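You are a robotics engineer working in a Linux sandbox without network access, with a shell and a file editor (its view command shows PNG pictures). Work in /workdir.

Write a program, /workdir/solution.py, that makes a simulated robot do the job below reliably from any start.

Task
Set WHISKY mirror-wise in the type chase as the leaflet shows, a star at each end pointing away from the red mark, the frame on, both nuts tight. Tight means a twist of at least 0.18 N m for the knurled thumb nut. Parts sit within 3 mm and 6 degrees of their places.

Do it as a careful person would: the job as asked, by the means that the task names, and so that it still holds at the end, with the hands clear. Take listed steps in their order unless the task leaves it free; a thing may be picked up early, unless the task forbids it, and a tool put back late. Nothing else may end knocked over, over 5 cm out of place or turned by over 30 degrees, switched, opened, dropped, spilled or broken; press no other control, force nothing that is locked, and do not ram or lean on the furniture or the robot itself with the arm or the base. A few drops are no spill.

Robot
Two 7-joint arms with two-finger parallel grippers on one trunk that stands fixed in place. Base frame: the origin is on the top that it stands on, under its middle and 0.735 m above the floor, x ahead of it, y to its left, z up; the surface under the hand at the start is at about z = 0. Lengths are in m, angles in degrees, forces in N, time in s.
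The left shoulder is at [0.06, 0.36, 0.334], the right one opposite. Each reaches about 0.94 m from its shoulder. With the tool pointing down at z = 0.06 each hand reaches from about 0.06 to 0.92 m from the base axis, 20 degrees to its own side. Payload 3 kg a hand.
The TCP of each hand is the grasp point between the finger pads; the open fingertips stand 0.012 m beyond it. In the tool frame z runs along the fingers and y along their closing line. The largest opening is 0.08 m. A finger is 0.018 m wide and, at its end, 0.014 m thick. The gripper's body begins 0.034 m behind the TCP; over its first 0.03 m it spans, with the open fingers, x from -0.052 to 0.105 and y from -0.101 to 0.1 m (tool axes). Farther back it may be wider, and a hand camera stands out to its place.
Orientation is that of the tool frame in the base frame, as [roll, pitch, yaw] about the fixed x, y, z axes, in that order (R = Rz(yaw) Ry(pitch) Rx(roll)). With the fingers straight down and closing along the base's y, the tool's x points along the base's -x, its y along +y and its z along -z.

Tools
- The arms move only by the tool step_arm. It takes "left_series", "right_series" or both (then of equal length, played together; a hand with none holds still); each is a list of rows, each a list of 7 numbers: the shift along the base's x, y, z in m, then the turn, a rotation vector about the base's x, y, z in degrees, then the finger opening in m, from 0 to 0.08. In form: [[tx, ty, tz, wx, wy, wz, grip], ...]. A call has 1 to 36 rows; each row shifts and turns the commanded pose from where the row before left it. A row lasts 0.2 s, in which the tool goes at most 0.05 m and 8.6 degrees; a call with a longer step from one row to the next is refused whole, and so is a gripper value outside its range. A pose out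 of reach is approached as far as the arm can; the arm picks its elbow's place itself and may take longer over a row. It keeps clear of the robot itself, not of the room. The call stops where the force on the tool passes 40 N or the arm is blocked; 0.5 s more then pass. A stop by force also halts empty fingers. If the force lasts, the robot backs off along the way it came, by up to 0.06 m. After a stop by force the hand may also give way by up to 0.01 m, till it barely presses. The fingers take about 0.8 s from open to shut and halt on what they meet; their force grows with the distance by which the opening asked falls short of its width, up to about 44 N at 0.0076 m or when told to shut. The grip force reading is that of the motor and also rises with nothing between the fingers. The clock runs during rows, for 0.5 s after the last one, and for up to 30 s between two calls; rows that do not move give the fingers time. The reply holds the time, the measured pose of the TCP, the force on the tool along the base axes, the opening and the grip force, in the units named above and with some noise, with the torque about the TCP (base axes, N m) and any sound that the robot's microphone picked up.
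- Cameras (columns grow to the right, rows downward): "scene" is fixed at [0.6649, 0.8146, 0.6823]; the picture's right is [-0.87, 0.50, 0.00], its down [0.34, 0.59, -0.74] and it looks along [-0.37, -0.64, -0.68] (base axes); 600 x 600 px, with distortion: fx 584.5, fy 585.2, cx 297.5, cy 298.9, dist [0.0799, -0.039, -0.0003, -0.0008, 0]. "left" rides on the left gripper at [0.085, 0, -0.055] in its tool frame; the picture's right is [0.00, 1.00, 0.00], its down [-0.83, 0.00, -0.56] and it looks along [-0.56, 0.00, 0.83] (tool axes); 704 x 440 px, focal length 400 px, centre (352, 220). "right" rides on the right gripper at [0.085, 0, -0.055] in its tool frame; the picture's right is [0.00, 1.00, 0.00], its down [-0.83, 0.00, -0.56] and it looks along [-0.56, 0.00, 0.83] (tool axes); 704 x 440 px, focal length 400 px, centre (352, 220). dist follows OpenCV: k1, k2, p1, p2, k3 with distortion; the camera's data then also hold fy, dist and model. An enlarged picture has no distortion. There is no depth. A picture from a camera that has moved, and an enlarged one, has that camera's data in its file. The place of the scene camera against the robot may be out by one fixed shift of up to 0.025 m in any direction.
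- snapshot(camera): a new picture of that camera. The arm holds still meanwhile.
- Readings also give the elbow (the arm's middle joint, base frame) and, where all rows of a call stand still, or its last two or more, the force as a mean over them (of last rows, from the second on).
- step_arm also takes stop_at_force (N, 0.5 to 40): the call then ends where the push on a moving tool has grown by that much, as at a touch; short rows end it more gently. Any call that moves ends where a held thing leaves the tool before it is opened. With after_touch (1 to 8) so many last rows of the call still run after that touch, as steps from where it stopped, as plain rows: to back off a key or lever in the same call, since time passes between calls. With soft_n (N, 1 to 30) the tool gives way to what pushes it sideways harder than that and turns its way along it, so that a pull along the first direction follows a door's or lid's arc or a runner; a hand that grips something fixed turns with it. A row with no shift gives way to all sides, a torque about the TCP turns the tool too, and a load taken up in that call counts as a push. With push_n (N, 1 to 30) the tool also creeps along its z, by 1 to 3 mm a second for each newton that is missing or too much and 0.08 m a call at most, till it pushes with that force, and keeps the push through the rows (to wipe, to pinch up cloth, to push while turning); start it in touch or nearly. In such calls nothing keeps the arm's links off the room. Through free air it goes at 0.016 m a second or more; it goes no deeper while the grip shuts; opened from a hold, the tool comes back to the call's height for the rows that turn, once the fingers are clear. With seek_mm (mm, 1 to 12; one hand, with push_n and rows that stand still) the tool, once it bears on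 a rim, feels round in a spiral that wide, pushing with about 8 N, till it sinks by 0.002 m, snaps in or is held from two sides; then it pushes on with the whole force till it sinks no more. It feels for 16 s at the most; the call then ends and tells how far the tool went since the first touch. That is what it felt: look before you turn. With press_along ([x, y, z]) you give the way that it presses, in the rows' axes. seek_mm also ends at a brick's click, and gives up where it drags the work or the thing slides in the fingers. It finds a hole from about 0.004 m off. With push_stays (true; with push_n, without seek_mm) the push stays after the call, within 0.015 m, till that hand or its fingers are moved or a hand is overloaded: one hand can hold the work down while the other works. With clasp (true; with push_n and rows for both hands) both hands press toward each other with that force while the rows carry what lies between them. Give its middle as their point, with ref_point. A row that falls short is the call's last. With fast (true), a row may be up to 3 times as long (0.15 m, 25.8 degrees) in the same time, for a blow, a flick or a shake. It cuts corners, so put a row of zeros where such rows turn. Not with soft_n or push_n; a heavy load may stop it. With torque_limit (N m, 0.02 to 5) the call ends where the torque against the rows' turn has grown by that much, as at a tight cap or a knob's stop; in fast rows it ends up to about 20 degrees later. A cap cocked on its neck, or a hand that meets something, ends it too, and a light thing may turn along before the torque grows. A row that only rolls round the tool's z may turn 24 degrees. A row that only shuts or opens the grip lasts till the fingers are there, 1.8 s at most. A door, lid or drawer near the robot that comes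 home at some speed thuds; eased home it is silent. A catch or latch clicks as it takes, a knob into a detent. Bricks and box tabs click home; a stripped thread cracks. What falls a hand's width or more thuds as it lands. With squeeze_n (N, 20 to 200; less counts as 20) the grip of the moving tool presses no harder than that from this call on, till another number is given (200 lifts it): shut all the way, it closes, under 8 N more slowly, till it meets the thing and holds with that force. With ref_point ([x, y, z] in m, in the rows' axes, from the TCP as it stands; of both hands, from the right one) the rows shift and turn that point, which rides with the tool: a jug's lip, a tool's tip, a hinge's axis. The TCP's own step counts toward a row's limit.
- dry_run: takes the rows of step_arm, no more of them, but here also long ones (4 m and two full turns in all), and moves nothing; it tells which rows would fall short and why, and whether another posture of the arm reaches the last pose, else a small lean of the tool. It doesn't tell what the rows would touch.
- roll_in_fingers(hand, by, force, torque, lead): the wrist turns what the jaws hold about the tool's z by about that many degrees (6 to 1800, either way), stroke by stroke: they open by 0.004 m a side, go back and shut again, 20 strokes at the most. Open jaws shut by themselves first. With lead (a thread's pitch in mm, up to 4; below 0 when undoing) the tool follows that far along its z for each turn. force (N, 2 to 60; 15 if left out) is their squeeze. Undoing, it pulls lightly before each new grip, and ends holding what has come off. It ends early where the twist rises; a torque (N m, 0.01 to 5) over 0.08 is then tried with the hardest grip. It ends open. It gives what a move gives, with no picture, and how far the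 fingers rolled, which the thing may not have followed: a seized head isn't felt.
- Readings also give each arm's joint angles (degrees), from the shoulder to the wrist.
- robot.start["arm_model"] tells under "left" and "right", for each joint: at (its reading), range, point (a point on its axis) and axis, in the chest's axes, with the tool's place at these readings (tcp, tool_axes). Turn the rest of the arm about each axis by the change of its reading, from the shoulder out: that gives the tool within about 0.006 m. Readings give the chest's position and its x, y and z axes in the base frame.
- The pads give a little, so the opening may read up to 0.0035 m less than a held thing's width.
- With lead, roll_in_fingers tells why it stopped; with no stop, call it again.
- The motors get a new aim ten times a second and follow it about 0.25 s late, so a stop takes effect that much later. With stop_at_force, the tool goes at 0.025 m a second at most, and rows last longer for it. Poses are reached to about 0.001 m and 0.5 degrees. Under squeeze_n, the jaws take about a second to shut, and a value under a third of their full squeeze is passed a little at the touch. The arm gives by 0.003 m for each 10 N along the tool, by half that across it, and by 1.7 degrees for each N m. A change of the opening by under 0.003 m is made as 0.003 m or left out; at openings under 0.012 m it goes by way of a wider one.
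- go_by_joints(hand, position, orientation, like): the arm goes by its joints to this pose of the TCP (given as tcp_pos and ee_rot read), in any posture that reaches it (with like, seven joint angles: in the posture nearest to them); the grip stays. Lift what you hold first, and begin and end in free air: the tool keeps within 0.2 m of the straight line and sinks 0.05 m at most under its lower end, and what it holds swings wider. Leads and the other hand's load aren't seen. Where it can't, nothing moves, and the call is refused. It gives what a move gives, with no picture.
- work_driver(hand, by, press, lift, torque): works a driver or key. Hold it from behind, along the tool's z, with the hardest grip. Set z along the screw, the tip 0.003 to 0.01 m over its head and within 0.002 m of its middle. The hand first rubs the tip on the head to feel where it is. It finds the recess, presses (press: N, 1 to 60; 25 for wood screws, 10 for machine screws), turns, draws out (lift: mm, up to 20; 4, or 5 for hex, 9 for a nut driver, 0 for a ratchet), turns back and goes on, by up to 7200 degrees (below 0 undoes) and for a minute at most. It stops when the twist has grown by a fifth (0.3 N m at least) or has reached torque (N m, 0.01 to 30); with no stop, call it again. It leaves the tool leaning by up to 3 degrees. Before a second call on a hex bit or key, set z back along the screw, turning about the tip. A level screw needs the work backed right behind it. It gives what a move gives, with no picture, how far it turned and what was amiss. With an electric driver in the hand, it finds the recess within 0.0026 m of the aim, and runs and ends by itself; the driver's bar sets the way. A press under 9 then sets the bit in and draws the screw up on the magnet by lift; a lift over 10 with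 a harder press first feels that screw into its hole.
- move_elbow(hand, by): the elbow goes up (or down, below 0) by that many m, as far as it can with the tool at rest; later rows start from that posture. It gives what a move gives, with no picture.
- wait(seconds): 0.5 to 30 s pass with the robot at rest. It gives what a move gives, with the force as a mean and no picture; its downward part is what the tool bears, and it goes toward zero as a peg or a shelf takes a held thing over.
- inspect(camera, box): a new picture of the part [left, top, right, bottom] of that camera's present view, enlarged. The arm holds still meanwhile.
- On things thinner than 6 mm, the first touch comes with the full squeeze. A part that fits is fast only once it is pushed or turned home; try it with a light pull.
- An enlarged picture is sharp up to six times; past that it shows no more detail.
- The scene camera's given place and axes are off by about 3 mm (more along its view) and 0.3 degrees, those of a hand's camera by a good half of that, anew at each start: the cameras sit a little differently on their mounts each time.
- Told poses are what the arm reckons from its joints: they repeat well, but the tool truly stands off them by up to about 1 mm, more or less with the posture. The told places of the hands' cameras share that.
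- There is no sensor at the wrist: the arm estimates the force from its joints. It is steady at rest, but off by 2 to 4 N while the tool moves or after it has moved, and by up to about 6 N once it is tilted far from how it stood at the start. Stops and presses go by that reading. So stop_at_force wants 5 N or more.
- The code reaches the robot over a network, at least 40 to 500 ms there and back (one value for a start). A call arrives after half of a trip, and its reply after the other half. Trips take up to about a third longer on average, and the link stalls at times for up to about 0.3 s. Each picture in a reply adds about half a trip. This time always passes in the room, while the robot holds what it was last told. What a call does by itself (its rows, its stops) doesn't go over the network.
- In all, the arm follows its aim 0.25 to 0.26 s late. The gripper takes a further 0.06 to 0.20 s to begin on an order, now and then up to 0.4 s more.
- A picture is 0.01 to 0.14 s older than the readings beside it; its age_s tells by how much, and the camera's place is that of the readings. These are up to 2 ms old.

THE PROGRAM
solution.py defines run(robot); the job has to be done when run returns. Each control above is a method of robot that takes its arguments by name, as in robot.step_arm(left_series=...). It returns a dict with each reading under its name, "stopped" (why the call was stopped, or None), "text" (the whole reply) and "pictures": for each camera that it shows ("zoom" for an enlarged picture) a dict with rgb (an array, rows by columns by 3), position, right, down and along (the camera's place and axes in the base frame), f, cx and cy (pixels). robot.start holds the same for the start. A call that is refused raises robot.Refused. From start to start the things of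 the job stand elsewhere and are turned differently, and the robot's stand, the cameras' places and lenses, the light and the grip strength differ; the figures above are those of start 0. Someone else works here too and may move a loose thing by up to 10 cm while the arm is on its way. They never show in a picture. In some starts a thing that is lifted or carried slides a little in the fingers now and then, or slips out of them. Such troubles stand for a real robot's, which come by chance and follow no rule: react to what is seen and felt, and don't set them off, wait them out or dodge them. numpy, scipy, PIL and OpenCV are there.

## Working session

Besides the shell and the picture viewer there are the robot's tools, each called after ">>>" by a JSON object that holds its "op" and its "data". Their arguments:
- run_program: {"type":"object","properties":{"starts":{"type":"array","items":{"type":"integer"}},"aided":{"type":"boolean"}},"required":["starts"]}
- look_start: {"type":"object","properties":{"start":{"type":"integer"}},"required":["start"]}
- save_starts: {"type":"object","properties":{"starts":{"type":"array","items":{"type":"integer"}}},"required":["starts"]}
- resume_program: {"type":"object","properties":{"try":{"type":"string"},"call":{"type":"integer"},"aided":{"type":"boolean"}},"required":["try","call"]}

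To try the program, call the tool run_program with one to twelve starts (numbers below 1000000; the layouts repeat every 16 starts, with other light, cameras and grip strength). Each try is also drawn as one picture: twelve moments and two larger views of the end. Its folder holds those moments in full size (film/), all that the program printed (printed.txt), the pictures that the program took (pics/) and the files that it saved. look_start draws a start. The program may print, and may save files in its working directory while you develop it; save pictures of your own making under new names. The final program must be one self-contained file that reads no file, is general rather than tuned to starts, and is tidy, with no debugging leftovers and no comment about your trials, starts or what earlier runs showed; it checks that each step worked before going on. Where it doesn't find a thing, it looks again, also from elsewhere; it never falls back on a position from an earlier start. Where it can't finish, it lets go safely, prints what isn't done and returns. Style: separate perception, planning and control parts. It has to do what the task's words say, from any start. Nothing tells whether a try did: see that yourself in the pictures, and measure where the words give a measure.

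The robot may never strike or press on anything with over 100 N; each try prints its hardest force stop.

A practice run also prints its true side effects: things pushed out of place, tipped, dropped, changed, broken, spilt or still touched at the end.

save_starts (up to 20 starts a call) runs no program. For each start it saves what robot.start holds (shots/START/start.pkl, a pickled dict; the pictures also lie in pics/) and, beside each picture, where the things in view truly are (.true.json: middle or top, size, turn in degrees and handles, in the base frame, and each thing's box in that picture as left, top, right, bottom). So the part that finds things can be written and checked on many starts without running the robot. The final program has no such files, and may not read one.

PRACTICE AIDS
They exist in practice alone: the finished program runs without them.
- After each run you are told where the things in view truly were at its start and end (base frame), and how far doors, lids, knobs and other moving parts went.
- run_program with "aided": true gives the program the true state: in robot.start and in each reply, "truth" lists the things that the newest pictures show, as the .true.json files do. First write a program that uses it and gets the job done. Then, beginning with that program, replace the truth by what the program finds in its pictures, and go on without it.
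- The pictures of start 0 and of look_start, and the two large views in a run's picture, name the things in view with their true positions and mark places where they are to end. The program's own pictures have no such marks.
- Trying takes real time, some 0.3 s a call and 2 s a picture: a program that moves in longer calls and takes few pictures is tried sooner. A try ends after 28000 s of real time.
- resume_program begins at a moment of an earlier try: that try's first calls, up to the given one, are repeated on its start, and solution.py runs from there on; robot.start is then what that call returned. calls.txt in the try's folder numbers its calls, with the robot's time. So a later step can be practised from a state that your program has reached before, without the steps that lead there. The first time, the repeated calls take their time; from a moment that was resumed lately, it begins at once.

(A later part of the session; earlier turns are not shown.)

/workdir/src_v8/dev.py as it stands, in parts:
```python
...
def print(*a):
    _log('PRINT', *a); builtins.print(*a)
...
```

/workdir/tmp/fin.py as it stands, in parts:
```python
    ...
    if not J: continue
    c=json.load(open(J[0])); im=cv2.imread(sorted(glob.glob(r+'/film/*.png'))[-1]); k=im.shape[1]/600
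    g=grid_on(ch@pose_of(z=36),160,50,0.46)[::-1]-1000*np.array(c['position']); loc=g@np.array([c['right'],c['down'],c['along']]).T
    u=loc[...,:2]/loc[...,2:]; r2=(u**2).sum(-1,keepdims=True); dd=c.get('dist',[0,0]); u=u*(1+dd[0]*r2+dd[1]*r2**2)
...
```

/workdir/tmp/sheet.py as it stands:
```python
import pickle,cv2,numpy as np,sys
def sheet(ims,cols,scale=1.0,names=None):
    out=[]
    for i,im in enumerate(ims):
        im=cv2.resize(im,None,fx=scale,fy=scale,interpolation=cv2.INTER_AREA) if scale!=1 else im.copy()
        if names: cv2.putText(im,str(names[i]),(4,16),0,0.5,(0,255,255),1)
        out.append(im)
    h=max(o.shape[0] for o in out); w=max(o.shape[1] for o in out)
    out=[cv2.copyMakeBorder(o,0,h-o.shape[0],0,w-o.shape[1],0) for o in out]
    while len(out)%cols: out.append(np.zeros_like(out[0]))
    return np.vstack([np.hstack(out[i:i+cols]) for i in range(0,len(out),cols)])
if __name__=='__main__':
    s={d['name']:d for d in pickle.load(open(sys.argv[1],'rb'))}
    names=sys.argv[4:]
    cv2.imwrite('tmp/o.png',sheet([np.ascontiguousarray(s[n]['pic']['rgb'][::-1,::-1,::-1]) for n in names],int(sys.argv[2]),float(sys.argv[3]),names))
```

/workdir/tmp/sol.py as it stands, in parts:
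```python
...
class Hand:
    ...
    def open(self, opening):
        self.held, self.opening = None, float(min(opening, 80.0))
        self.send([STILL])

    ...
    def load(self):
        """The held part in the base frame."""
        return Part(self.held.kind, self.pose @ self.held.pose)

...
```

View /workdir/tmp/o.png

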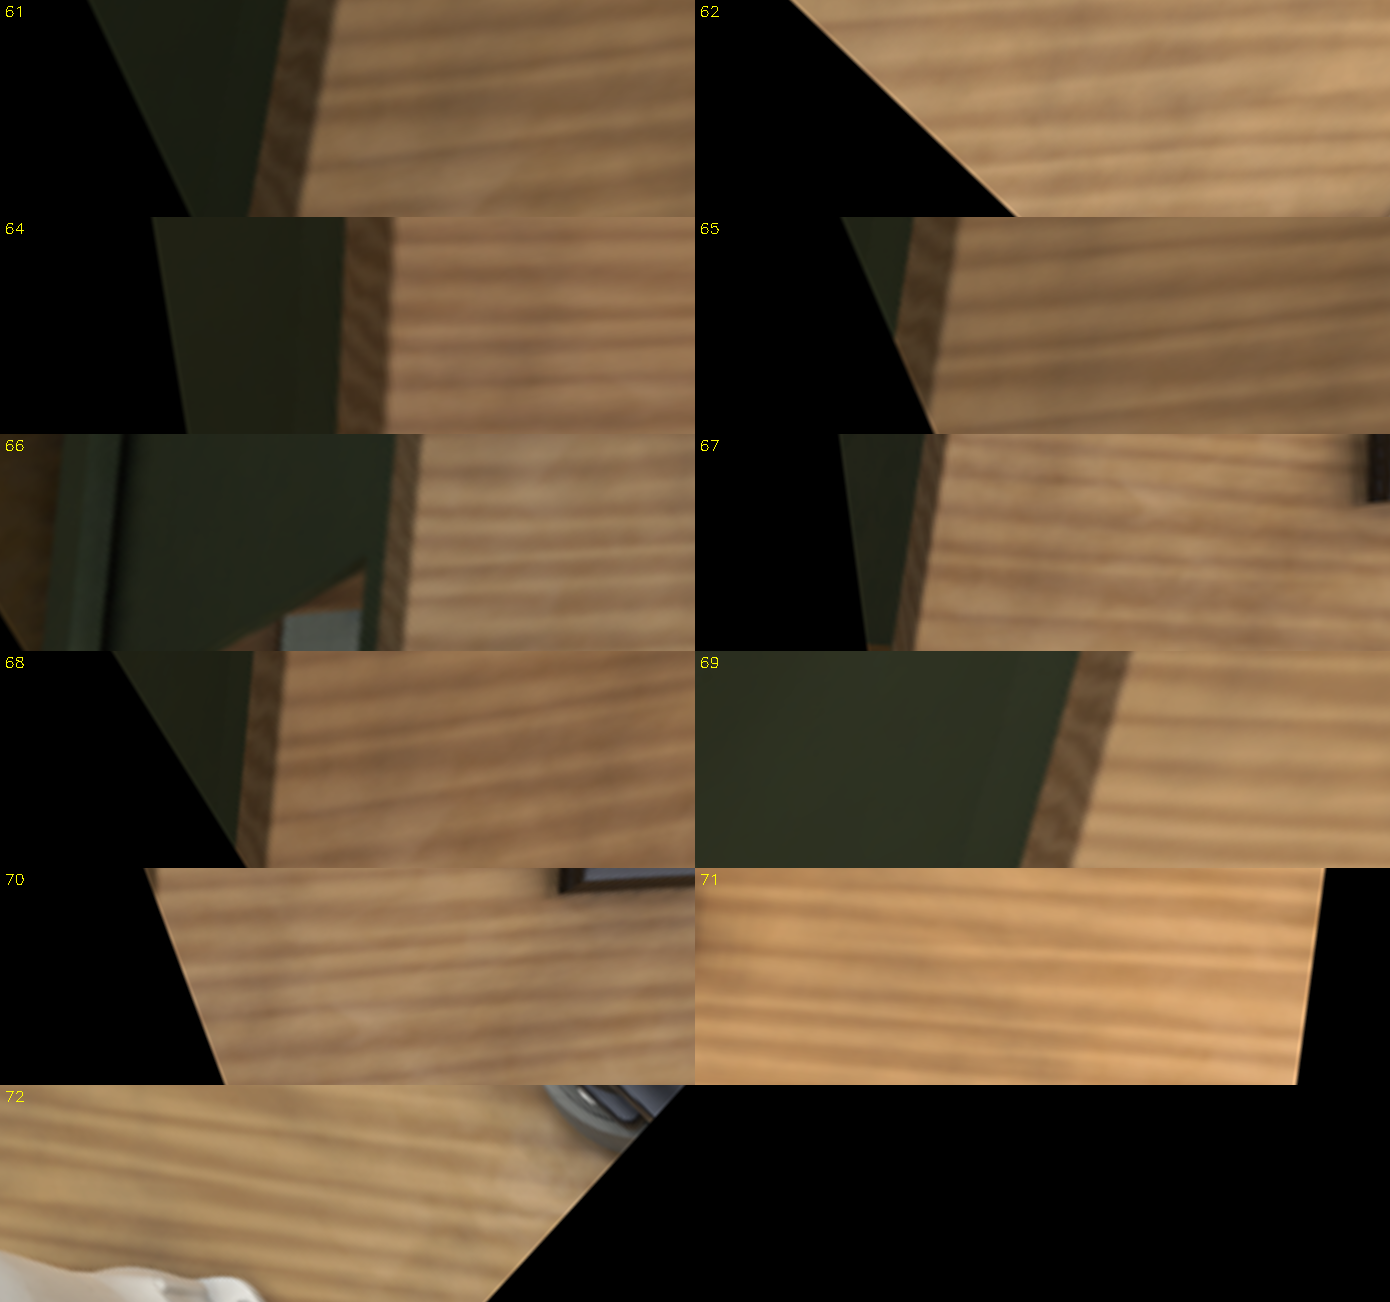

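```bash
cd /workdir; python3 -c "
import cv2,glob
print(cv2.imread(sorted(glob.glob('runs/045_start61/film/*.png'))[-1]).shape, cv2.imread('runs/045_start61/pics/000_scene.png').shape)"; cat runs/045_start61/pics/000_scene.json
```

```text
(400, 640, 3) (600, 600, 3)
{"position": [0.5893, 0.902, 0.5887], "right": [-0.9427, 0.3336, 0.0], "down": [0.1802, 0.5093, -0.8415], "along": [-0.2807, -0.7933, -0.5402], "f": 584.9, "cx": 297.5, "cy": 298.9, "fy": 585.7, "dist": [0.0799, -0.039, -0.0003, -0.0008, 0], "model": "radial", "age_s": 0.055}
```

```bash
cd /workdir; sed -i 's#k=im.shape\[1\]/600#k=400/600#; s#(c\[.cx.\],c\[.cy.\]))\*k)#(c["cx"],c["cy"]))*k+(120,0))#; s#160,50,0.46#175,60,0.5#' tmp/fin.py; python3 tmp/fin.py 045 | tail -1
```

```text
11
```

View /workdir/tmp/o.png

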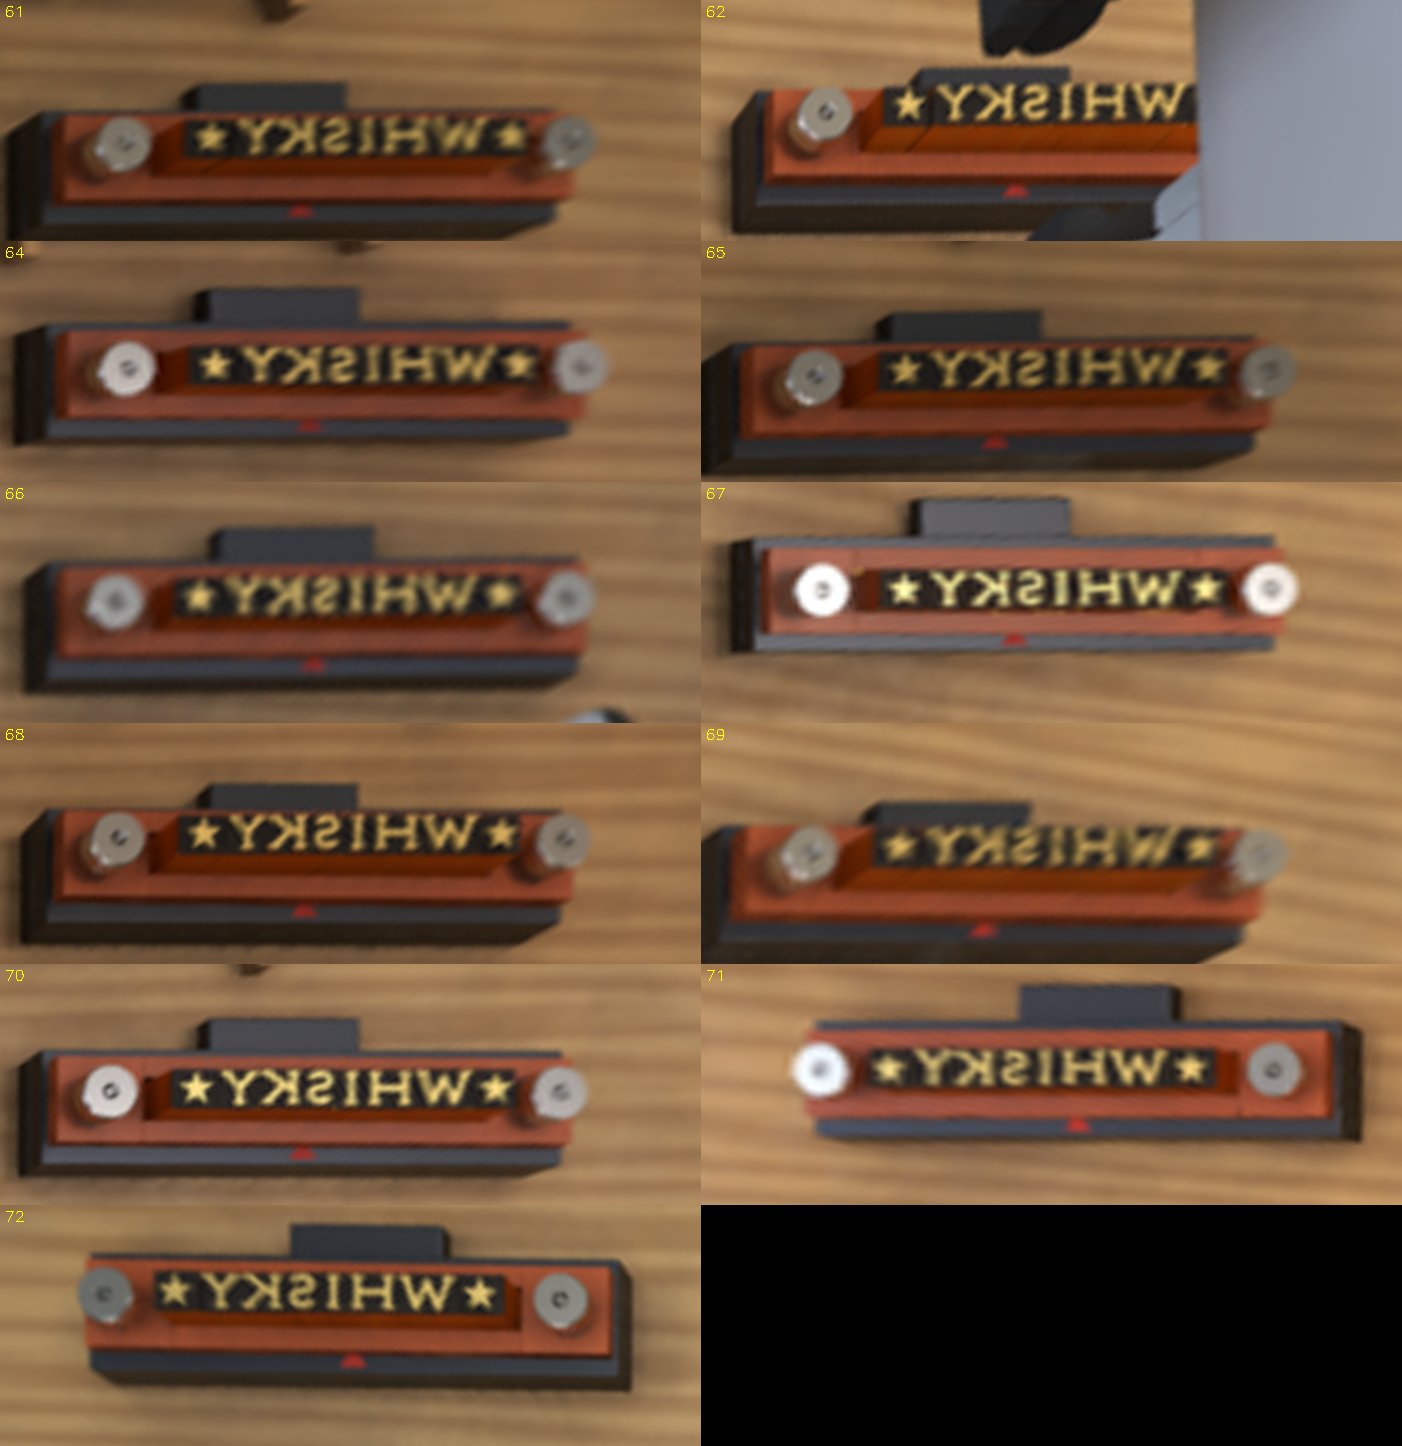

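```bash
cd /workdir; cmp solution.py runs/045_start61/solution.py && echo same
```

```text
same
```

>>> {"op": "run_program", "data": {"starts": [73,74,75,76,77,78,79,80,81,82,83,84]}}

```text
start 73: the program ran to its end; ended at 1085 s after 509 calls; force stops 0; side effects: none; picture: runs/046_start73/film.png
truly, at the start (base frame, m): steel type chase middle [0.36, 0.188, 0.022], turned -135.0 degrees; brass star type middle [0.124, 0.19, 0.019], turned 150.0 degrees; brass letter y type middle [0.16, 0.226, 0.019], turned 9.0 degrees; brass letter k type middle [0.4, 0.407, 0.019], turned 68.0 degrees; brass letter s type middle [0.253, 0.318, 0.019], turned 73.0 degrees; brass letter i type middle [0.311, 0.395, 0.019], turned -12.0 degrees; brass letter h type middle [0.222, 0.051, 0.019], turned -43.0 degrees; brass letter w type middle [0.282, 0.274, 0.019], turned -25.0 degrees; brass star type middle [0.303, 0.474, 0.019], turned 79.0 degrees; orange clamp frame middle [0.481, 0.171, 0.018], turned -132.0 degrees; knurled thumb nut middle [0.356, 0.064, 0.007], turned -146.0 degrees; strap stamp leaflet middle [0.601, 0.034, 0.133], turned -140.0 degrees; frame rest middle [0.481, 0.171, 0.007], turned -132.0 degrees; small carton of rivets middle [0.437, -0.285, 0.025], turned -131.0 degrees
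truly, at the end (base frame, m): steel type chase middle [0.358, 0.189, 0.022], turned -135.0 degrees; brass star type middle [0.297, 0.144, 0.029], turned -135.0 degrees; brass letter y type middle [0.388, 0.234, 0.029], turned -135.0 degrees; brass letter k type middle [0.373, 0.219, 0.029], turned -135.0 degrees; brass letter s type middle [0.359, 0.206, 0.029], turned 45.0 degrees; brass letter i type middle [0.348, 0.195, 0.029], turned -135.0 degrees; brass letter h type middle [0.335, 0.181, 0.029], turned 45.0 degrees; brass letter w type middle [0.315, 0.162, 0.029], turned -135.0 degrees; brass star type middle [0.404, 0.25, 0.029], turned -135.0 degrees; orange clamp frame middle [0.35, 0.197, 0.026], turned 45.0 degrees; knurled thumb nut middle [0.27, 0.117, 0.037], turned 118.0 degrees; knurled thumb nut middle [0.43, 0.277, 0.037], turned 123.0 degrees
Setback: the fingers did not get the S.
Done: the line is set, the frame is on and both nuts are tight.

start 74: the program ran to its end; ended at 1190 s after 515 calls; force stops 0; side effects: none; picture: runs/046_start74/film.png
truly, at the start (base frame, m): steel type chase middle [0.414, 0.23, 0.022], turned -133.0 degrees; brass star type middle [0.279, 0.381, 0.019], turned -140.0 degrees; brass letter y type middle [0.273, 0.22, 0.019], turned 42.0 degrees; brass letter k type middle [0.516, 0.378, 0.019], turned -84.0 degrees; brass letter s type middle [0.251, 0.273, 0.019], turned 135.0 degrees; brass letter i type middle [0.353, 0.348, 0.019], turned -125.0 degrees; brass letter h type middle [0.248, 0.071, 0.019], turned -85.0 degrees; brass letter w type middle [0.332, 0.279, 0.019], turned -154.0 degrees; brass star type middle [0.352, 0.405, 0.019], turned 32.0 degrees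; orange clamp frame middle [0.502, 0.18, 0.018], turned -135.0 degrees; knurled thumb nut middle [0.357, 0.058, 0.007], turned 154.0 degrees; knurled thumb nut middle [0.311, -0.018, 0.007], turned 163.0 degrees; strap stamp leaflet middle [0.617, 0.038, 0.133], turned -128.0 degrees; frame rest middle [0.502, 0.18, 0.007], turned -135.0 degrees
truly, at the end (base frame, m): steel type chase middle [0.413, 0.231, 0.022], turned -133.0 degrees; brass star type middle [0.353, 0.184, 0.029], turned -133.0 degrees; brass letter y type middle [0.44, 0.277, 0.029], turned -133.0 degrees; brass letter k type middle [0.426, 0.262, 0.029], turned -133.0 degrees; brass letter s type middle [0.413, 0.247, 0.029], turned -133.0 degrees; brass letter i type middle [0.402, 0.236, 0.029], turned 47.0 degrees; brass letter h type middle [0.389, 0.222, 0.029], turned -133.0 degrees; brass letter w type middle [0.371, 0.203, 0.029], turned -133.0 degrees; brass star type middle [0.456, 0.293, 0.029], turned -133.0 degrees; orange clamp frame middle [0.405, 0.238, 0.026], turned 47.0 degrees; knurled thumb nut middle [0.327, 0.157, 0.037], turned -46.0 degrees; knurled thumb nut middle [0.482, 0.321, 0.037], turned 115.0 degrees
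Setback: the fingers did not get the Y.
Done: the line is set, the frame is on and both nuts are tight.

start 75: the program ran to its end; ended at 1380 s after 593 calls; force stops 0; side effects: none; picture: runs/046_start75/film.png
truly, at the start (base frame, m): steel type chase middle [0.386, 0.2, 0.022], turned -134.0 degrees; brass star type middle [0.212, 0.212, 0.019], turned 27.0 degrees; brass letter y type middle [0.237, 0.339, 0.019], turned -138.0 degrees; brass letter k type middle [0.394, 0.479, 0.019], turned 102.0 degrees; brass letter s type middle [0.297, 0.284, 0.019], turned 126.0 degrees; brass letter i type middle [0.373, 0.358, 0.019], turned 106.0 degrees; brass letter h type middle [0.21, 0.29, 0.019], turned -29.0 degrees; brass letter w type middle [0.271, 0.378, 0.019], turned -38.0 degrees; brass star type middle [0.338, 0.422, 0.019], turned -171.0 degrees; orange clamp frame middle [0.525, 0.186, 0.018], turned -123.0 degrees; knurled thumb nut middle [0.326, -0.035, 0.007], turned -147.0 degrees; knurled thumb nut middle [0.238, 0.1, 0.007], turned -72.0 degrees; strap stamp leaflet middle [0.608, 0.034, 0.133], turned -135.0 degrees; frame rest middle [0.525, 0.186, 0.007], turned -123.0 degrees
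truly, at the end (base frame, m): steel type chase middle [0.386, 0.2, 0.022], turned -135.0 degrees; brass star type middle [0.325, 0.154, 0.029], turned -135.0 degrees; brass letter y type middle [0.416, 0.244, 0.029], turned -135.0 degrees; brass letter k type middle [0.401, 0.229, 0.029], turned -135.0 degrees; brass letter s type middle [0.387, 0.216, 0.029], turned -135.0 degrees; brass letter i type middle [0.376, 0.205, 0.029], turned -135.0 degrees; brass letter h type middle [0.363, 0.191, 0.029], turned 45.0 degrees; brass letter w type middle [0.344, 0.172, 0.029], turned -135.0 degrees; brass star type middle [0.431, 0.26, 0.029], turned -135.0 degrees; orange clamp frame middle [0.379, 0.206, 0.026], turned -135.0 degrees; knurled thumb nut middle [0.458, 0.288, 0.037], turned 138.0 degrees; knurled thumb nut middle [0.299, 0.127, 0.037], turned -31.0 degrees
Setback: the star slipped out of the fingers.
Setback: the fingers did not get the H.
Done: the line is set, the frame is on and both nuts are tight.

start 76: the program ran to its end; ended at 1143 s after 465 calls; force stops 0; side effects: none; picture: runs/046_start76/film.png
truly, at the start (base frame, m): steel type chase middle [0.381, 0.245, 0.022], turned -135.0 degrees; brass star type middle [0.272, 0.289, 0.019], turned 27.0 degrees; brass letter y type middle [0.258, 0.237, 0.019], turned -40.0 degrees; brass letter k type middle [0.539, 0.387, 0.019], turned 114.0 degrees; brass letter s type middle [0.235, 0.324, 0.019], turned -32.0 degrees; brass letter i type middle [0.36, 0.372, 0.019], turned -102.0 degrees; brass letter h type middle [0.256, 0.119, 0.019], turned 30.0 degrees; brass letter w type middle [0.343, 0.319, 0.019], turned -159.0 degrees; brass star type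 middle [0.35, 0.479, 0.019], turned -105.0 degrees; orange clamp frame middle [0.56, 0.26, 0.018], turned -121.0 degrees; knurled thumb nut middle [0.174, 0.116, 0.007], turned 176.0 degrees; strap stamp leaflet middle [0.639, 0.075, 0.133], turned -132.0 degrees; frame rest middle [0.56, 0.26, 0.007], turned -121.0 degrees
truly, at the end (base frame, m): steel type chase middle [0.38, 0.245, 0.022], turned -134.0 degrees; brass star type middle [0.319, 0.199, 0.029], turned -135.0 degrees; brass letter y type middle [0.409, 0.29, 0.029], turned -134.0 degrees; brass letter k type middle [0.394, 0.276, 0.029], turned -134.0 degrees; brass letter s type middle [0.381, 0.261, 0.029], turned 46.0 degrees; brass letter i type middle [0.37, 0.25, 0.029], turned 46.0 degrees; brass letter h type middle [0.357, 0.237, 0.029], turned -134.0 degrees; brass letter w type middle [0.338, 0.218, 0.029], turned -135.0 degrees; brass star type middle [0.425, 0.307, 0.029], turned -135.0 degrees; orange clamp frame middle [0.372, 0.253, 0.026], turned 45.0 degrees; knurled thumb nut middle [0.451, 0.334, 0.037], turned 116.0 degrees; knurled thumb nut middle [0.293, 0.172, 0.037], turned -160.0 degrees
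Done: the line is set, the frame is on and both nuts are tight.

start 77: the program ran to its end; ended at 1096 s after 512 calls; force stops 0; side effects: none; picture: runs/046_start77/film.png
truly, at the start (base frame, m): steel type chase middle [0.359, 0.189, 0.022], turned -135.0 degrees; brass star type middle [0.204, 0.189, 0.019], turned -110.0 degrees; brass letter y type middle [0.186, 0.095, 0.019], turned 88.0 degrees; brass letter k type middle [0.423, 0.413, 0.019], turned -112.0 degrees; brass letter s type middle [0.318, 0.27, 0.019], turned 31.0 degrees; brass letter i type middle [0.235, 0.266, 0.019], turned 47.0 degrees; brass letter h type middle [0.078, 0.161, 0.019], turned -179.0 degrees; brass letter w type middle [0.347, 0.388, 0.019], turned 0.0 degrees; brass star type middle [0.404, 0.35, 0.019], turned -116.0 degrees; orange clamp frame middle [0.492, 0.17, 0.018], turned -133.0 degrees; knurled thumb nut middle [0.339, 0.023, 0.007], turned 137.0 degrees; knurled thumb nut middle [0.229, -0.015, 0.007], turned 102.0 degrees; strap stamp leaflet middle [0.621, 0.004, 0.133], turned -136.0 degrees; frame rest middle [0.492, 0.17, 0.007], turned -133.0 degrees; small carton of rivets middle [0.437, -0.284, 0.025], turned -131.0 degrees
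truly, at the end (base frame, m): steel type chase middle [0.36, 0.189, 0.022], turned -135.0 degrees; brass star type middle [0.299, 0.143, 0.029], turned -135.0 degrees; brass letter y type middle [0.389, 0.233, 0.029], turned -135.0 degrees; brass letter k type middle [0.375, 0.219, 0.029], turned -135.0 degrees; brass letter s type middle [0.361, 0.205, 0.029], turned -135.0 degrees; brass letter i type middle [0.35, 0.194, 0.029], turned 45.0 degrees; brass letter h type middle [0.336, 0.18, 0.029], turned -135.0 degrees; brass letter w type middle [0.318, 0.162, 0.029], turned -135.0 degrees; brass star type middle [0.405, 0.249, 0.029], turned -135.0 degrees; orange clamp frame middle [0.352, 0.196, 0.026], turned 45.0 degrees; knurled thumb nut middle [0.273, 0.116, 0.037], turned -78.0 degrees; knurled thumb nut middle [0.432, 0.277, 0.037], turned 82.0 degrees
Setback: the W slipped out of the fingers.
Done: the line is set, the frame is on and both nuts are tight.

start 78: the program ran to its end; ended at 1127 s after 505 calls; force stops 0; side effects: none; picture: runs/046_start78/film.png
truly, at the start (base frame, m): steel type chase middle [0.358, 0.187, 0.022], turned -132.0 degrees; brass star type middle [0.189, 0.172, 0.019], turned -109.0 degrees; brass letter y type middle [0.248, 0.2, 0.019], turned -136.0 degrees; brass letter k type middle [0.466, 0.374, 0.019], turned 15.0 degrees; brass letter s type middle [0.186, 0.092, 0.019], turned -28.0 degrees; brass letter i type middle [0.299, 0.278, 0.019], turned 7.0 degrees; brass letter h type middle [0.096, 0.135, 0.019], turned 62.0 degrees; brass letter w type middle [0.236, 0.295, 0.019], turned 109.0 degrees; brass star type middle [0.403, 0.409, 0.019], turned 41.0 degrees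; orange clamp frame middle [0.533, 0.19, 0.018], turned -127.0 degrees; knurled thumb nut middle [0.302, -0.051, 0.007], turned -139.0 degrees; knurled thumb nut middle [0.369, -0.034, 0.007], turned 166.0 degrees; strap stamp leaflet middle [0.611, 0.0, 0.133], turned -135.0 degrees; frame rest middle [0.533, 0.19, 0.007], turned -127.0 degrees
truly, at the end (base frame, m): steel type chase middle [0.358, 0.187, 0.022], turned -132.0 degrees; brass star type middle [0.3, 0.139, 0.029], turned -132.0 degrees; brass letter y type middle [0.385, 0.233, 0.029], turned -132.0 degrees; brass letter k type middle [0.371, 0.218, 0.029], turned -132.0 degrees; brass letter s type middle [0.358, 0.204, 0.029], turned 48.0 degrees; brass letter i type middle [0.348, 0.192, 0.029], turned -132.0 degrees; brass letter h type middle [0.335, 0.178, 0.029], turned 48.0 degrees; brass letter w type middle [0.317, 0.158, 0.029], turned -132.0 degrees; brass star type middle [0.401, 0.25, 0.029], turned -132.0 degrees; orange clamp frame middle [0.35, 0.194, 0.026], turned 48.0 degrees; knurled thumb nut middle [0.274, 0.111, 0.037], turned 43.0 degrees; knurled thumb nut middle [0.426, 0.279, 0.037], turned 33.0 degrees
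Setback: the W is not where it was.
Done: the line is set, the frame is on and both nuts are tight.

start 79: the program ran to its end; ended at 1083 s after 520 calls; force stops 0; side effects: none; picture: runs/046_start79/film.png
truly, at the start (base frame, m): steel type chase middle [0.413, 0.268, 0.022], turned -137.0 degrees; brass star type middle [0.246, 0.394, 0.019], turned -18.0 degrees; brass letter y type middle [0.246, 0.239, 0.019], turned 56.0 degrees; brass letter k type middle [0.428, 0.573, 0.019], turned -162.0 degrees; brass letter s type middle [0.303, 0.301, 0.019], turned -32.0 degrees; brass letter i type middle [0.305, 0.377, 0.019], turned 134.0 degrees; brass letter h type middle [0.234, 0.126, 0.019], turned 7.0 degrees; brass letter w type middle [0.355, 0.355, 0.019], turned 4.0 degrees; brass star type middle [0.344, 0.49, 0.019], turned -21.0 degrees; orange clamp frame middle [0.507, 0.224, 0.018], turned -138.0 degrees; knurled thumb nut middle [0.407, 0.079, 0.007], turned -120.0 degrees; knurled thumb nut middle [0.305, 0.095, 0.007], turned 177.0 degrees; strap stamp leaflet middle [0.636, 0.063, 0.133], turned -143.0 degrees; frame rest middle [0.507, 0.224, 0.007], turned -138.0 degrees; small carton of rivets middle [0.472, -0.249, 0.025], turned -131.0 degrees; small carton of burrs middle [0.417, -0.304, 0.033], turned -136.0 degrees
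truly, at the end (base frame, m): steel type chase middle [0.411, 0.269, 0.022], turned -137.0 degrees; brass star type middle [0.349, 0.225, 0.029], turned -137.0 degrees; brass letter y type middle [0.442, 0.313, 0.029], turned -137.0 degrees; brass letter k type middle [0.427, 0.299, 0.029], turned -137.0 degrees; brass letter s type middle [0.413, 0.285, 0.029], turned 43.0 degrees; brass letter i type middle [0.402, 0.274, 0.029], turned -137.0 degrees; brass letter h type middle [0.388, 0.261, 0.029], turned -137.0 degrees; brass letter w type middle [0.368, 0.243, 0.029], turned -137.0 degrees; brass star type middle [0.459, 0.328, 0.029], turned -137.0 degrees; orange clamp frame middle [0.404, 0.276, 0.026], turned -137.0 degrees; knurled thumb nut middle [0.487, 0.354, 0.037], turned -4.0 degrees; knurled thumb nut middle [0.321, 0.2, 0.037], turned 9.0 degrees
Setback: the frame slipped out of the fingers.
Done: the line is set, the frame is on and both nuts are tight.

start 80: the program ran to its end; ended at 1028 s after 539 calls; force stops 0; side effects: none; picture: runs/046_start80/film.png
truly, at the start (base frame, m): steel type chase middle [0.4, 0.236, 0.022], turned -135.0 degrees; brass star type middle [0.216, 0.296, 0.019], turned -71.0 degrees; brass letter y type middle [0.117, 0.186, 0.019], turned 133.0 degrees; brass letter k type middle [0.464, 0.443, 0.019], turned 121.0 degrees; brass letter s type middle [0.276, 0.395, 0.019], turned -97.0 degrees; brass letter i type middle [0.388, 0.353, 0.019], turned -64.0 degrees; brass letter h type middle [0.256, 0.22, 0.019], turned 142.0 degrees; brass letter w type middle [0.305, 0.305, 0.019], turned -180.0 degrees; brass star type middle [0.423, 0.412, 0.019], turned -149.0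 degrees; orange clamp frame middle [0.493, 0.205, 0.018], turned -135.0 degrees; knurled thumb nut middle [0.314, 0.041, 0.007], turned -155.0 degrees; knurled thumb nut middle [0.209, 0.161, 0.007], turned 80.0 degrees; strap stamp leaflet middle [0.595, 0.035, 0.133], turned -142.0 degrees; frame rest middle [0.493, 0.205, 0.007], turned -135.0 degrees
truly, at the end (base frame, m): steel type chase middle [0.399, 0.236, 0.022], turned -135.0 degrees; brass star type middle [0.338, 0.191, 0.029], turned -135.0 degrees; brass letter y type middle [0.429, 0.282, 0.029], turned -135.0 degrees; brass letter k type middle [0.414, 0.266, 0.029], turned -135.0 degrees; brass letter s type middle [0.4, 0.253, 0.029], turned -135.0 degrees; brass letter i type middle [0.389, 0.242, 0.029], turned 45.0 degrees; brass letter h type middle [0.376, 0.228, 0.029], turned -135.0 degrees; brass letter w type middle [0.357, 0.209, 0.029], turned -135.0 degrees; brass star type middle [0.445, 0.297, 0.029], turned -135.0 degrees; orange clamp frame middle [0.392, 0.244, 0.026], turned -135.0 degrees; knurled thumb nut middle [0.472, 0.324, 0.037], turned -171.0 degrees; knurled thumb nut middle [0.312, 0.164, 0.037], turned 167.0 degrees
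Done: the line is set, the frame is on and both nuts are tight.

start 81: the program ran to its end; ended at 1044 s after 473 calls; force stops 0; side effects: none; picture: runs/046_start81/film.png
truly, at the start (base frame, m): steel type chase middle [0.466, 0.295, 0.022], turned -135.0 degrees; brass star type middle [0.276, 0.34, 0.019], turned -99.0 degrees; brass letter y type middle [0.29, 0.236, 0.019], turned -129.0 degrees; brass letter k type middle [0.66, 0.487, 0.019], turned -132.0 degrees; brass letter s type middle [0.381, 0.332, 0.019], turned 126.0 degrees; brass letter i type middle [0.485, 0.523, 0.019], turned 15.0 degrees; brass letter h type middle [0.285, 0.177, 0.019], turned -56.0 degrees; brass letter w type middle [0.405, 0.398, 0.019], turned -29.0 degrees; brass star type middle [0.5, 0.438, 0.019], turned 162.0 degrees; orange clamp frame middle [0.604, 0.272, 0.018], turned -136.0 degrees; knurled thumb nut middle [0.352, 0.174, 0.007], turned -46.0 degrees; knurled thumb nut middle [0.356, 0.109, 0.007], turned -162.0 degrees; strap stamp leaflet middle [0.701, 0.123, 0.133], turned -131.0 degrees; frame rest middle [0.604, 0.272, 0.007], turned -136.0 degrees; small carton of rivets middle [0.543, -0.178, 0.025], turned -131.0 degrees; small carton of burrs middle [0.488, -0.234, 0.033], turned -136.0 degrees
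truly, at the end (base frame, m): steel type chase middle [0.464, 0.295, 0.022], turned -135.0 degrees; brass star type middle [0.403, 0.249, 0.029], turned -135.0 degrees; brass letter y type middle [0.493, 0.34, 0.029], turned -135.0 degrees; brass letter k type middle [0.479, 0.325, 0.029], turned -135.0 degrees; brass letter s type middle [0.465, 0.311, 0.029], turned -135.0 degrees; brass letter i type middle [0.454, 0.3, 0.029], turned -135.0 degrees; brass letter h type middle [0.44, 0.287, 0.029], turned 45.0 degrees; brass letter w type middle [0.422, 0.267, 0.029], turned -135.0 degrees; brass star type middle [0.508, 0.355, 0.029], turned -135.0 degrees; orange clamp frame middle [0.457, 0.302, 0.026], turned 45.0 degrees; knurled thumb nut middle [0.377, 0.222, 0.037], turned -19.0 degrees; knurled thumb nut middle [0.536, 0.383, 0.037], turned -28.0 degrees
Done: the line is set, the frame is on and both nuts are tight.

start 82: the program ran to its end; ended at 1521 s after 751 calls; force stops 1, the hardest at 40 N; side effects: none; picture: runs/046_start82/film.png
truly, at the start (base frame, m): steel type chase middle [0.395, 0.224, 0.022], turned -135.0 degrees; brass star type middle [0.333, 0.262, 0.019], turned -145.0 degrees; brass letter y type middle [0.192, 0.146, 0.019], turned 129.0 degrees; brass letter k type middle [0.405, 0.38, 0.019], turned -121.0 degrees; brass letter s type middle [0.271, 0.205, 0.019], turned -42.0 degrees; brass letter i type middle [0.34, 0.356, 0.019], turned 105.0 degrees; brass letter h type middle [0.187, 0.287, 0.019], turned -78.0 degrees; brass letter w type middle [0.269, 0.288, 0.019], turned -41.0 degrees; brass star type middle [0.521, 0.442, 0.019], turned -47.0 degrees; orange clamp frame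 middle [0.505, 0.155, 0.018], turned -128.0 degrees; knurled thumb nut middle [0.318, 0.007, 0.007], turned 13.0 degrees; knurled thumb nut middle [0.35, 0.043, 0.007], turned 134.0 degrees; strap stamp leaflet middle [0.634, 0.035, 0.133], turned -132.0 degrees; frame rest middle [0.505, 0.155, 0.007], turned -128.0 degrees
truly, at the end (base frame, m): steel type chase middle [0.395, 0.224, 0.022], turned -135.0 degrees; brass star type middle [0.44, 0.285, 0.03], turned -135.0 degrees; brass letter y type middle [0.424, 0.269, 0.03], turned -135.0 degrees; brass letter k type middle [0.41, 0.254, 0.03], turned -135.0 degrees; brass letter s type middle [0.396, 0.241, 0.03], turned 45.0 degrees; brass letter i type middle [0.385, 0.229, 0.03], turned -135.0 degrees; brass letter h type middle [0.372, 0.216, 0.03], turned -135.0 degrees; brass letter w type middle [0.353, 0.197, 0.03], turned -135.0 degrees; brass star type middle [0.334, 0.178, 0.03], turned -135.0 degrees; orange clamp frame middle [0.269, 0.234, 0.031], turned 9.0 degrees; knurled thumb nut middle [0.467, 0.312, 0.037], turned -30.0 degrees; knurled thumb nut middle [0.308, 0.151, 0.037], turned -159.0 degrees
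Setback: the nut met something over the chase.
Setback: the nut met something over the chase.
Setback: the nut met something over the chase.
Setback: the nut met something over the chase.
Setback: the nut met something over the chase.
Done: the line is set, the frame is on and both nuts are tight.

start 83: the program ran to its end; ended at 1160 s after 518 calls; force stops 0; side effects: none; picture: runs/046_start83/film.png
truly, at the start (base frame, m): steel type chase middle [0.423, 0.306, 0.022], turned -130.0 degrees; brass star type middle [0.321, 0.325, 0.019], turned 4.0 degrees; brass letter y type middle [0.228, 0.417, 0.019], turned -82.0 degrees; brass letter k type middle [0.585, 0.524, 0.019], turned 145.0 degrees; brass letter s type middle [0.395, 0.402, 0.019], turned 66.0 degrees; brass letter i type middle [0.457, 0.476, 0.019], turned -123.0 degrees; brass letter h type middle [0.328, 0.078, 0.019], turned -61.0 degrees; brass letter w type middle [0.399, 0.482, 0.019], turned 51.0 degrees; brass star type middle [0.526, 0.556, 0.019], turned 90.0 degrees; orange clamp frame middle [0.602, 0.298, 0.018], turned -118.0 degrees; knurled thumb nut middle [0.477, 0.167, 0.007], turned 47.0 degrees; knurled thumb nut middle [0.385, 0.044, 0.007], turned -171.0 degrees; strap stamp leaflet middle [0.705, 0.102, 0.133], turned -137.0 degrees; small carton of rivets middle [0.543, -0.179, 0.025], turned -131.0 degrees; small carton of burrs middle [0.488, -0.234, 0.033], turned -136.0 degrees; frame rest middle [0.602, 0.298, 0.007], turned -118.0 degrees
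truly, at the end (base frame, m): steel type chase middle [0.423, 0.307, 0.022], turned -130.0 degrees; brass star type middle [0.366, 0.256, 0.029], turned -130.0 degrees; brass letter y type middle [0.448, 0.354, 0.029], turned -130.0 degrees; brass letter k type middle [0.434, 0.338, 0.029], turned -130.0 degrees; brass letter s type middle [0.422, 0.323, 0.029], turned 50.0 degrees; brass letter i type middle [0.412, 0.311, 0.029], turned -130.0 degrees; brass letter h type middle [0.4, 0.296, 0.029], turned -130.0 degrees; brass letter w type middle [0.383, 0.276, 0.029], turned -130.0 degrees; brass star type middle [0.463, 0.371, 0.029], turned -130.0 degrees; orange clamp frame middle [0.415, 0.314, 0.026], turned 50.0 degrees; knurled thumb nut middle [0.341, 0.227, 0.037], turned 91.0 degrees; knurled thumb nut middle [0.487, 0.4, 0.037], turned 4.0 degrees
Setback: the fingers did not get the nut.
Done: the line is set, the frame is on and both nuts are tight.

start 84: the program ran to its end; ended at 1134 s after 540 calls; force stops 0; side effects: none; picture: runs/046_start84/film.png
truly, at the start (base frame, m): steel type chase middle [0.423, 0.261, 0.022], turned -138.0 degrees; brass star type middle [0.269, 0.26, 0.019], turned 14.0 degrees; brass letter y type middle [0.189, 0.287, 0.019], turned 105.0 degrees; brass letter k type middle [0.445, 0.406, 0.019], turned 171.0 degrees; brass letter s type middle [0.253, 0.407, 0.019], turned 65.0 degrees; brass letter i type middle [0.229, 0.363, 0.019], turned -24.0 degrees; brass letter h type middle [0.118, 0.206, 0.019], turned -152.0 degrees; brass letter w type middle [0.37, 0.435, 0.019], turned 45.0 degrees; brass star type middle [0.327, 0.529, 0.019], turned -173.0 degrees;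 orange clamp frame middle [0.497, 0.177, 0.018], turned -139.0 degrees; knurled thumb nut middle [0.356, 0.071, 0.007], turned 9.0 degrees; knurled thumb nut middle [0.226, 0.169, 0.007], turned 22.0 degrees; strap stamp leaflet middle [0.602, 0.008, 0.133], turned -137.0 degrees; frame rest middle [0.497, 0.177, 0.007], turned -139.0 degrees
truly, at the end (base frame, m): steel type chase middle [0.421, 0.261, 0.022], turned -138.0 degrees; brass star type middle [0.358, 0.219, 0.029], turned -138.0 degrees; brass letter y type middle [0.453, 0.304, 0.029], turned -138.0 degrees; brass letter k type middle [0.438, 0.29, 0.029], turned -138.0 degrees; brass letter s type middle [0.423, 0.278, 0.029], turned 42.0 degrees; brass letter i type middle [0.412, 0.267, 0.029], turned 42.0 degrees; brass letter h type middle [0.397, 0.255, 0.029], turned -138.0 degrees; brass letter w type middle [0.377, 0.237, 0.029], turned -138.0 degrees; brass star type middle [0.469, 0.319, 0.029], turned -138.0 degrees; orange clamp frame middle [0.414, 0.269, 0.026], turned 42.0 degrees; knurled thumb nut middle [0.498, 0.345, 0.037], turned 151.0 degrees; knurled thumb nut middle [0.329, 0.195, 0.037], turned 62.0 degrees
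Done: the line is set, the frame is on and both nuts are tight.
```

```bash
cd /workdir; ls runs/046_start82/pics | grep png | tr '\n' ' ' | cut -c1-3000; echo; sed -n 255,420p runs/046_start82/calls.txt | awk '{printf "%s:%s:%s ", $1,int($2),substr($4,1,4)}'
```

```text
000_left.png 000_right.png 000_scene.png 006_left.png 009_zoom.png 010_zoom.png 011_zoom.png 012_zoom.png 016_zoom.png 017_zoom.png 018_zoom.png 019_zoom.png 023_zoom.png 024_zoom.png 025_zoom.png 026_zoom.png 030_left.png 034_left.png 037_left.png 041_left.png 050_left.png 053_left.png 061_left.png 068_right.png 072_right.png 077_right.png 080_right.png 089_right.png 092_right.png 106_right.png 111_right.png 117_right.png 137_left.png 146_left.png 148_left.png 156_left.png 163_right.png 173_right.png 176_right.png 188_right.png 191_right.png 200_right.png 202_right.png 209_right.png 215_left.png 222_left.png 224_left.png 237_left.png 243_right.png 251_right.png 254_right.png 260_right.png 263_right.png 269_right.png 279_right.png 288_right.png 290_right.png 301_right.png 304_right.png 310_left.png 318_left.png 320_left.png 332_left.png 344_left.png 358_left.png 362_left.png 371_left.png 374_left.png 386_left.png 389_zoom.png 390_zoom.png 391_zoom.png 392_zoom.png 395_zoom.png 396_zoom.png 397_zoom.png 398_zoom.png 401_zoom.png 402_zoom.png 403_zoom.png 404_zoom.png 408_left.png 415_left.png 418_left.png 429_left.png 432_zoom.png 433_zoom.png 434_zoom.png 435_zoom.png 438_zoom.png 439_zoom.png 440_zoom.png 441_zoom.png 444_zoom.png 445_zoom.png 446_zoom.png 447_zoom.png 451_left.png 458_left.png 461_left.png 472_left.png 476_zoom.png 477_zoom.png 478_zoom.png 479_zoom.png 482_zoom.png 483_zoom.png 484_zoom.png 485_zoom.png 488_zoom.png 489_zoom.png 490_zoom.png 491_zoom.png 494_left.png 504_left.png 507_left.png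 518_left.png 521_zoom.png 522_zoom.png 523_zoom.png 524_zoom.png 528_zoom.png 529_zoom.png 530_zoom.png 531_zoom.png 534_zoom.png 535_zoom.png 536_zoom.png 537_zoom.png 540_left.png 548_left.png 551_left.png 561_left.png 565_zoom.png 566_zoom.png 567_zoom.png 568_zoom.png 571_zoom.png 572_zoom.png 573_zoom.png 574_zoom.png 577_zoom.png 578_zoom.png 579_zoom.png 580_zoom.png 584_left.png 591_left.png 593_left.png 599_left.png 603_left.png 606_left.png 621_left.png 635_left.png 650_left.png 665_left.png 679_left.png 691_left.png 696_left.png 706_left.png 708_left.png 712_left.png 716_left.png 719_left.png 733_left.png 748_left.png 762_left.png 777_left.png 791_left.png 799_left.png 809_left.png 

255:451:step 256:452:step 257:454:step 258:455:step 259:456:step 260:458:step 261:458:snap 262:458:dry_ 263:464:step 264:464:snap 265:468:dry_ 266:473:step 267:473:dry_ 268:479:step 269:479:snap 270:481:step 271:485:step 272:486:step 273:488:step 274:490:step 275:490:dry_ 276:492:step 277:492:snap 278:495:step 279:495:snap 280:497:step 281:498:step 282:500:step 283:501:step 284:503:step 285:504:step 286:506:step 287:508:step 288:511:step 289:513:step 290:513:snap 291:515:step 292:517:step 293:518:step 294:520:step 295:522:step 296:523:step 297:525:step 298:526:step 299:531:step 300:533:step 301:533:snap 302:535:step 303:537:step 304:538:step 305:540:step 306:541:step 307:543:step 308:545:step 309:546:step 310:550:step 311:553:step 312:554:step 313:555:step 314:555:snap 315:582:dry_ 316:585:step 317:585:snap 318:587:step 319:590:step 320:591:step 321:593:step 322:594:step 323:596:step 324:596:dry_ 325:598:step 326:599:snap 327:601:step 328:602:step 329:602:snap 330:603:dry_ 331:607:step 332:611:step 333:612:step 334:613:step 335:615:step 336:616:step 337:616:dry_ 338:619:step 339:621:move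 340:621:snap 341:621:dry_ 342:623:step 343:623:insp 344:623:insp 345:624:insp 346:624:insp 347:626:dry_ 348:629:step 349:629:insp 350:629:insp 351:629:insp 352:629:insp 353:631:dry_ 354:633:step 355:634:insp 356:634:insp 357:634:insp 358:634:insp 359:662:dry_ 360:666:step 361:666:snap 362:668:step 363:671:step 364:672:step 365:674:step 366:674:dry_ 367:677:step 368:677:snap 369:680:step 370:681:step 371:681:snap 372:682:dry_ 373:686:step 374:690:step 375:691:step 376:692:step 377:694:step 378:695:step 379:695:dry_ 380:699:step 381:699:snap 382:699:dry_ 383:701:step 384:701:insp 385:701:insp 386:702:insp 387:702:insp 388:704:dry_ 389:706:step 390:706:insp 391:706:insp 392:707:insp 393:707:insp 394:709:dry_ 395:711:step 396:712:insp 397:712:insp 398:712:insp 399:712:insp 400:738:dry_ 401:742:step 402:742:snap 403:743:step 404:747:step 405:748:step 406:750:step 407:750:dry_ 408:753:step 409:753:snap 410:755:step 411:757:step 412:757:snap 413:758:dry_ 414:761:step 415:765:step 416:766:step 417:767:step 418:770:step 419:771:step 420:771:dry_ 
```

View /workdir/runs/046_start82/film.png

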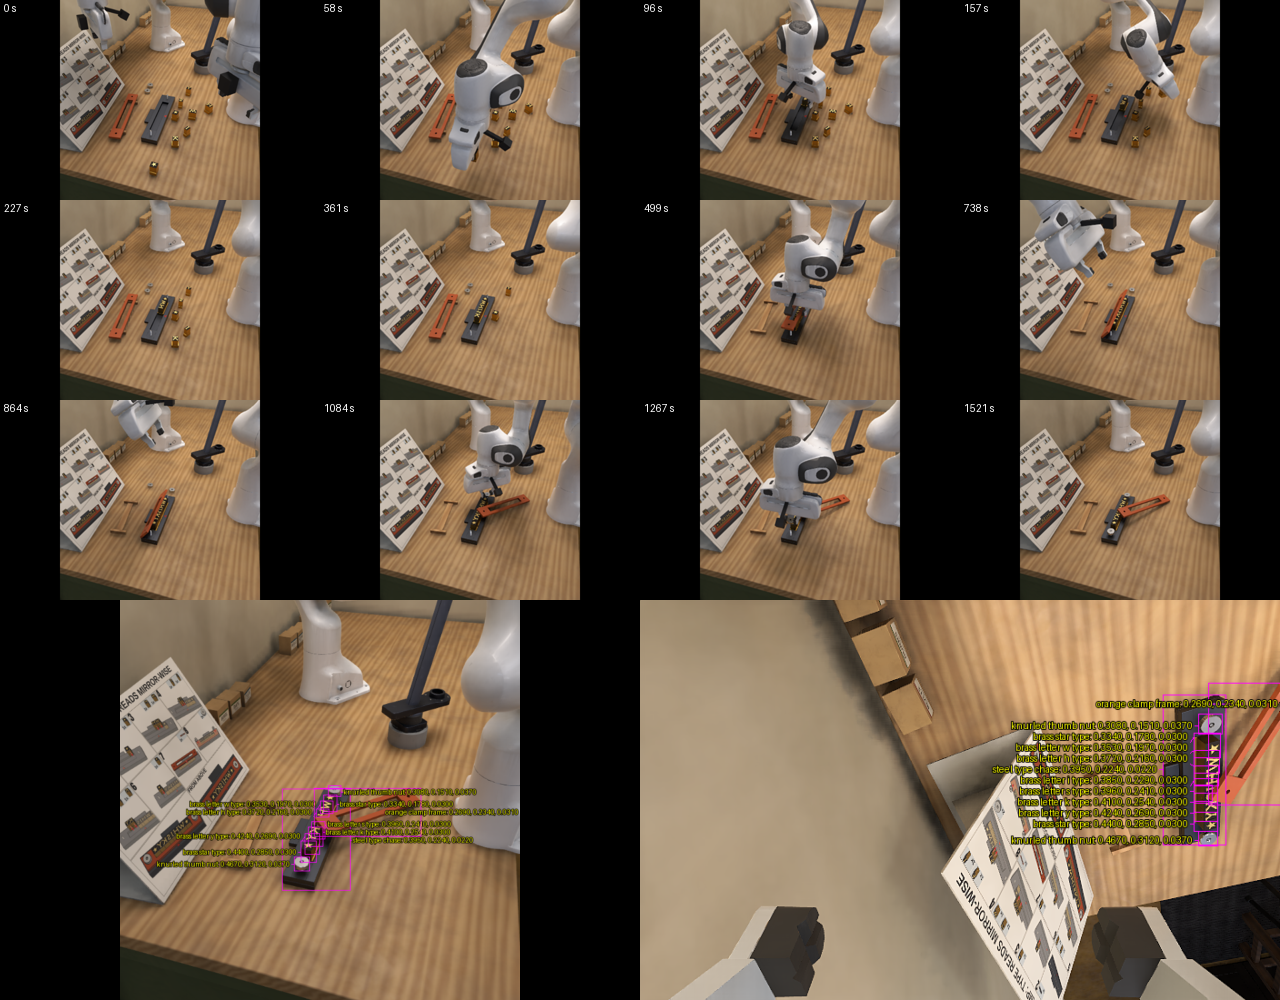

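```bash
cd /workdir; cat > tmp/m.py <<'EOF'
import sys,glob,cv2,json,numpy as np
sys.path.insert(0,'/workdir/tmp')
from sheet import sheet
r=glob.glob(f'/workdir/runs/{sys.argv[1]}*')[0]; ims=[]
for n in sys.argv[4:]:
    f=glob.glob(f'{r}/pics/{int(n):03d}_*.png')[0]; ims.append(np.ascontiguousarray(cv2.imread(f)[::-1,::-1])); print(n,json.load(open(f[:-3]+'json'))['position'])
cv2.imwrite('/workdir/tmp/o.png',sheet(ims,int(sys.argv[2]),float(sys.argv[3]),sys.argv[4:]))
EOF
python3 tmp/m.py 046_start82 2 1.0 304 310 318 320 332 344 358 371
```

```text
304 [0.3121, 0.1577, 0.1659]
310 [0.5754, 0.2414, 0.1536]
318 [0.4646, 0.3092, 0.1538]
320 [0.4644, 0.3071, 0.1226]
332 [0.4669, 0.3059, 0.1259]
344 [0.4664, 0.3017, 0.1342]
358 [0.4635, 0.3, 0.1657]
371 [0.3688, 0.212, 0.1546]
```

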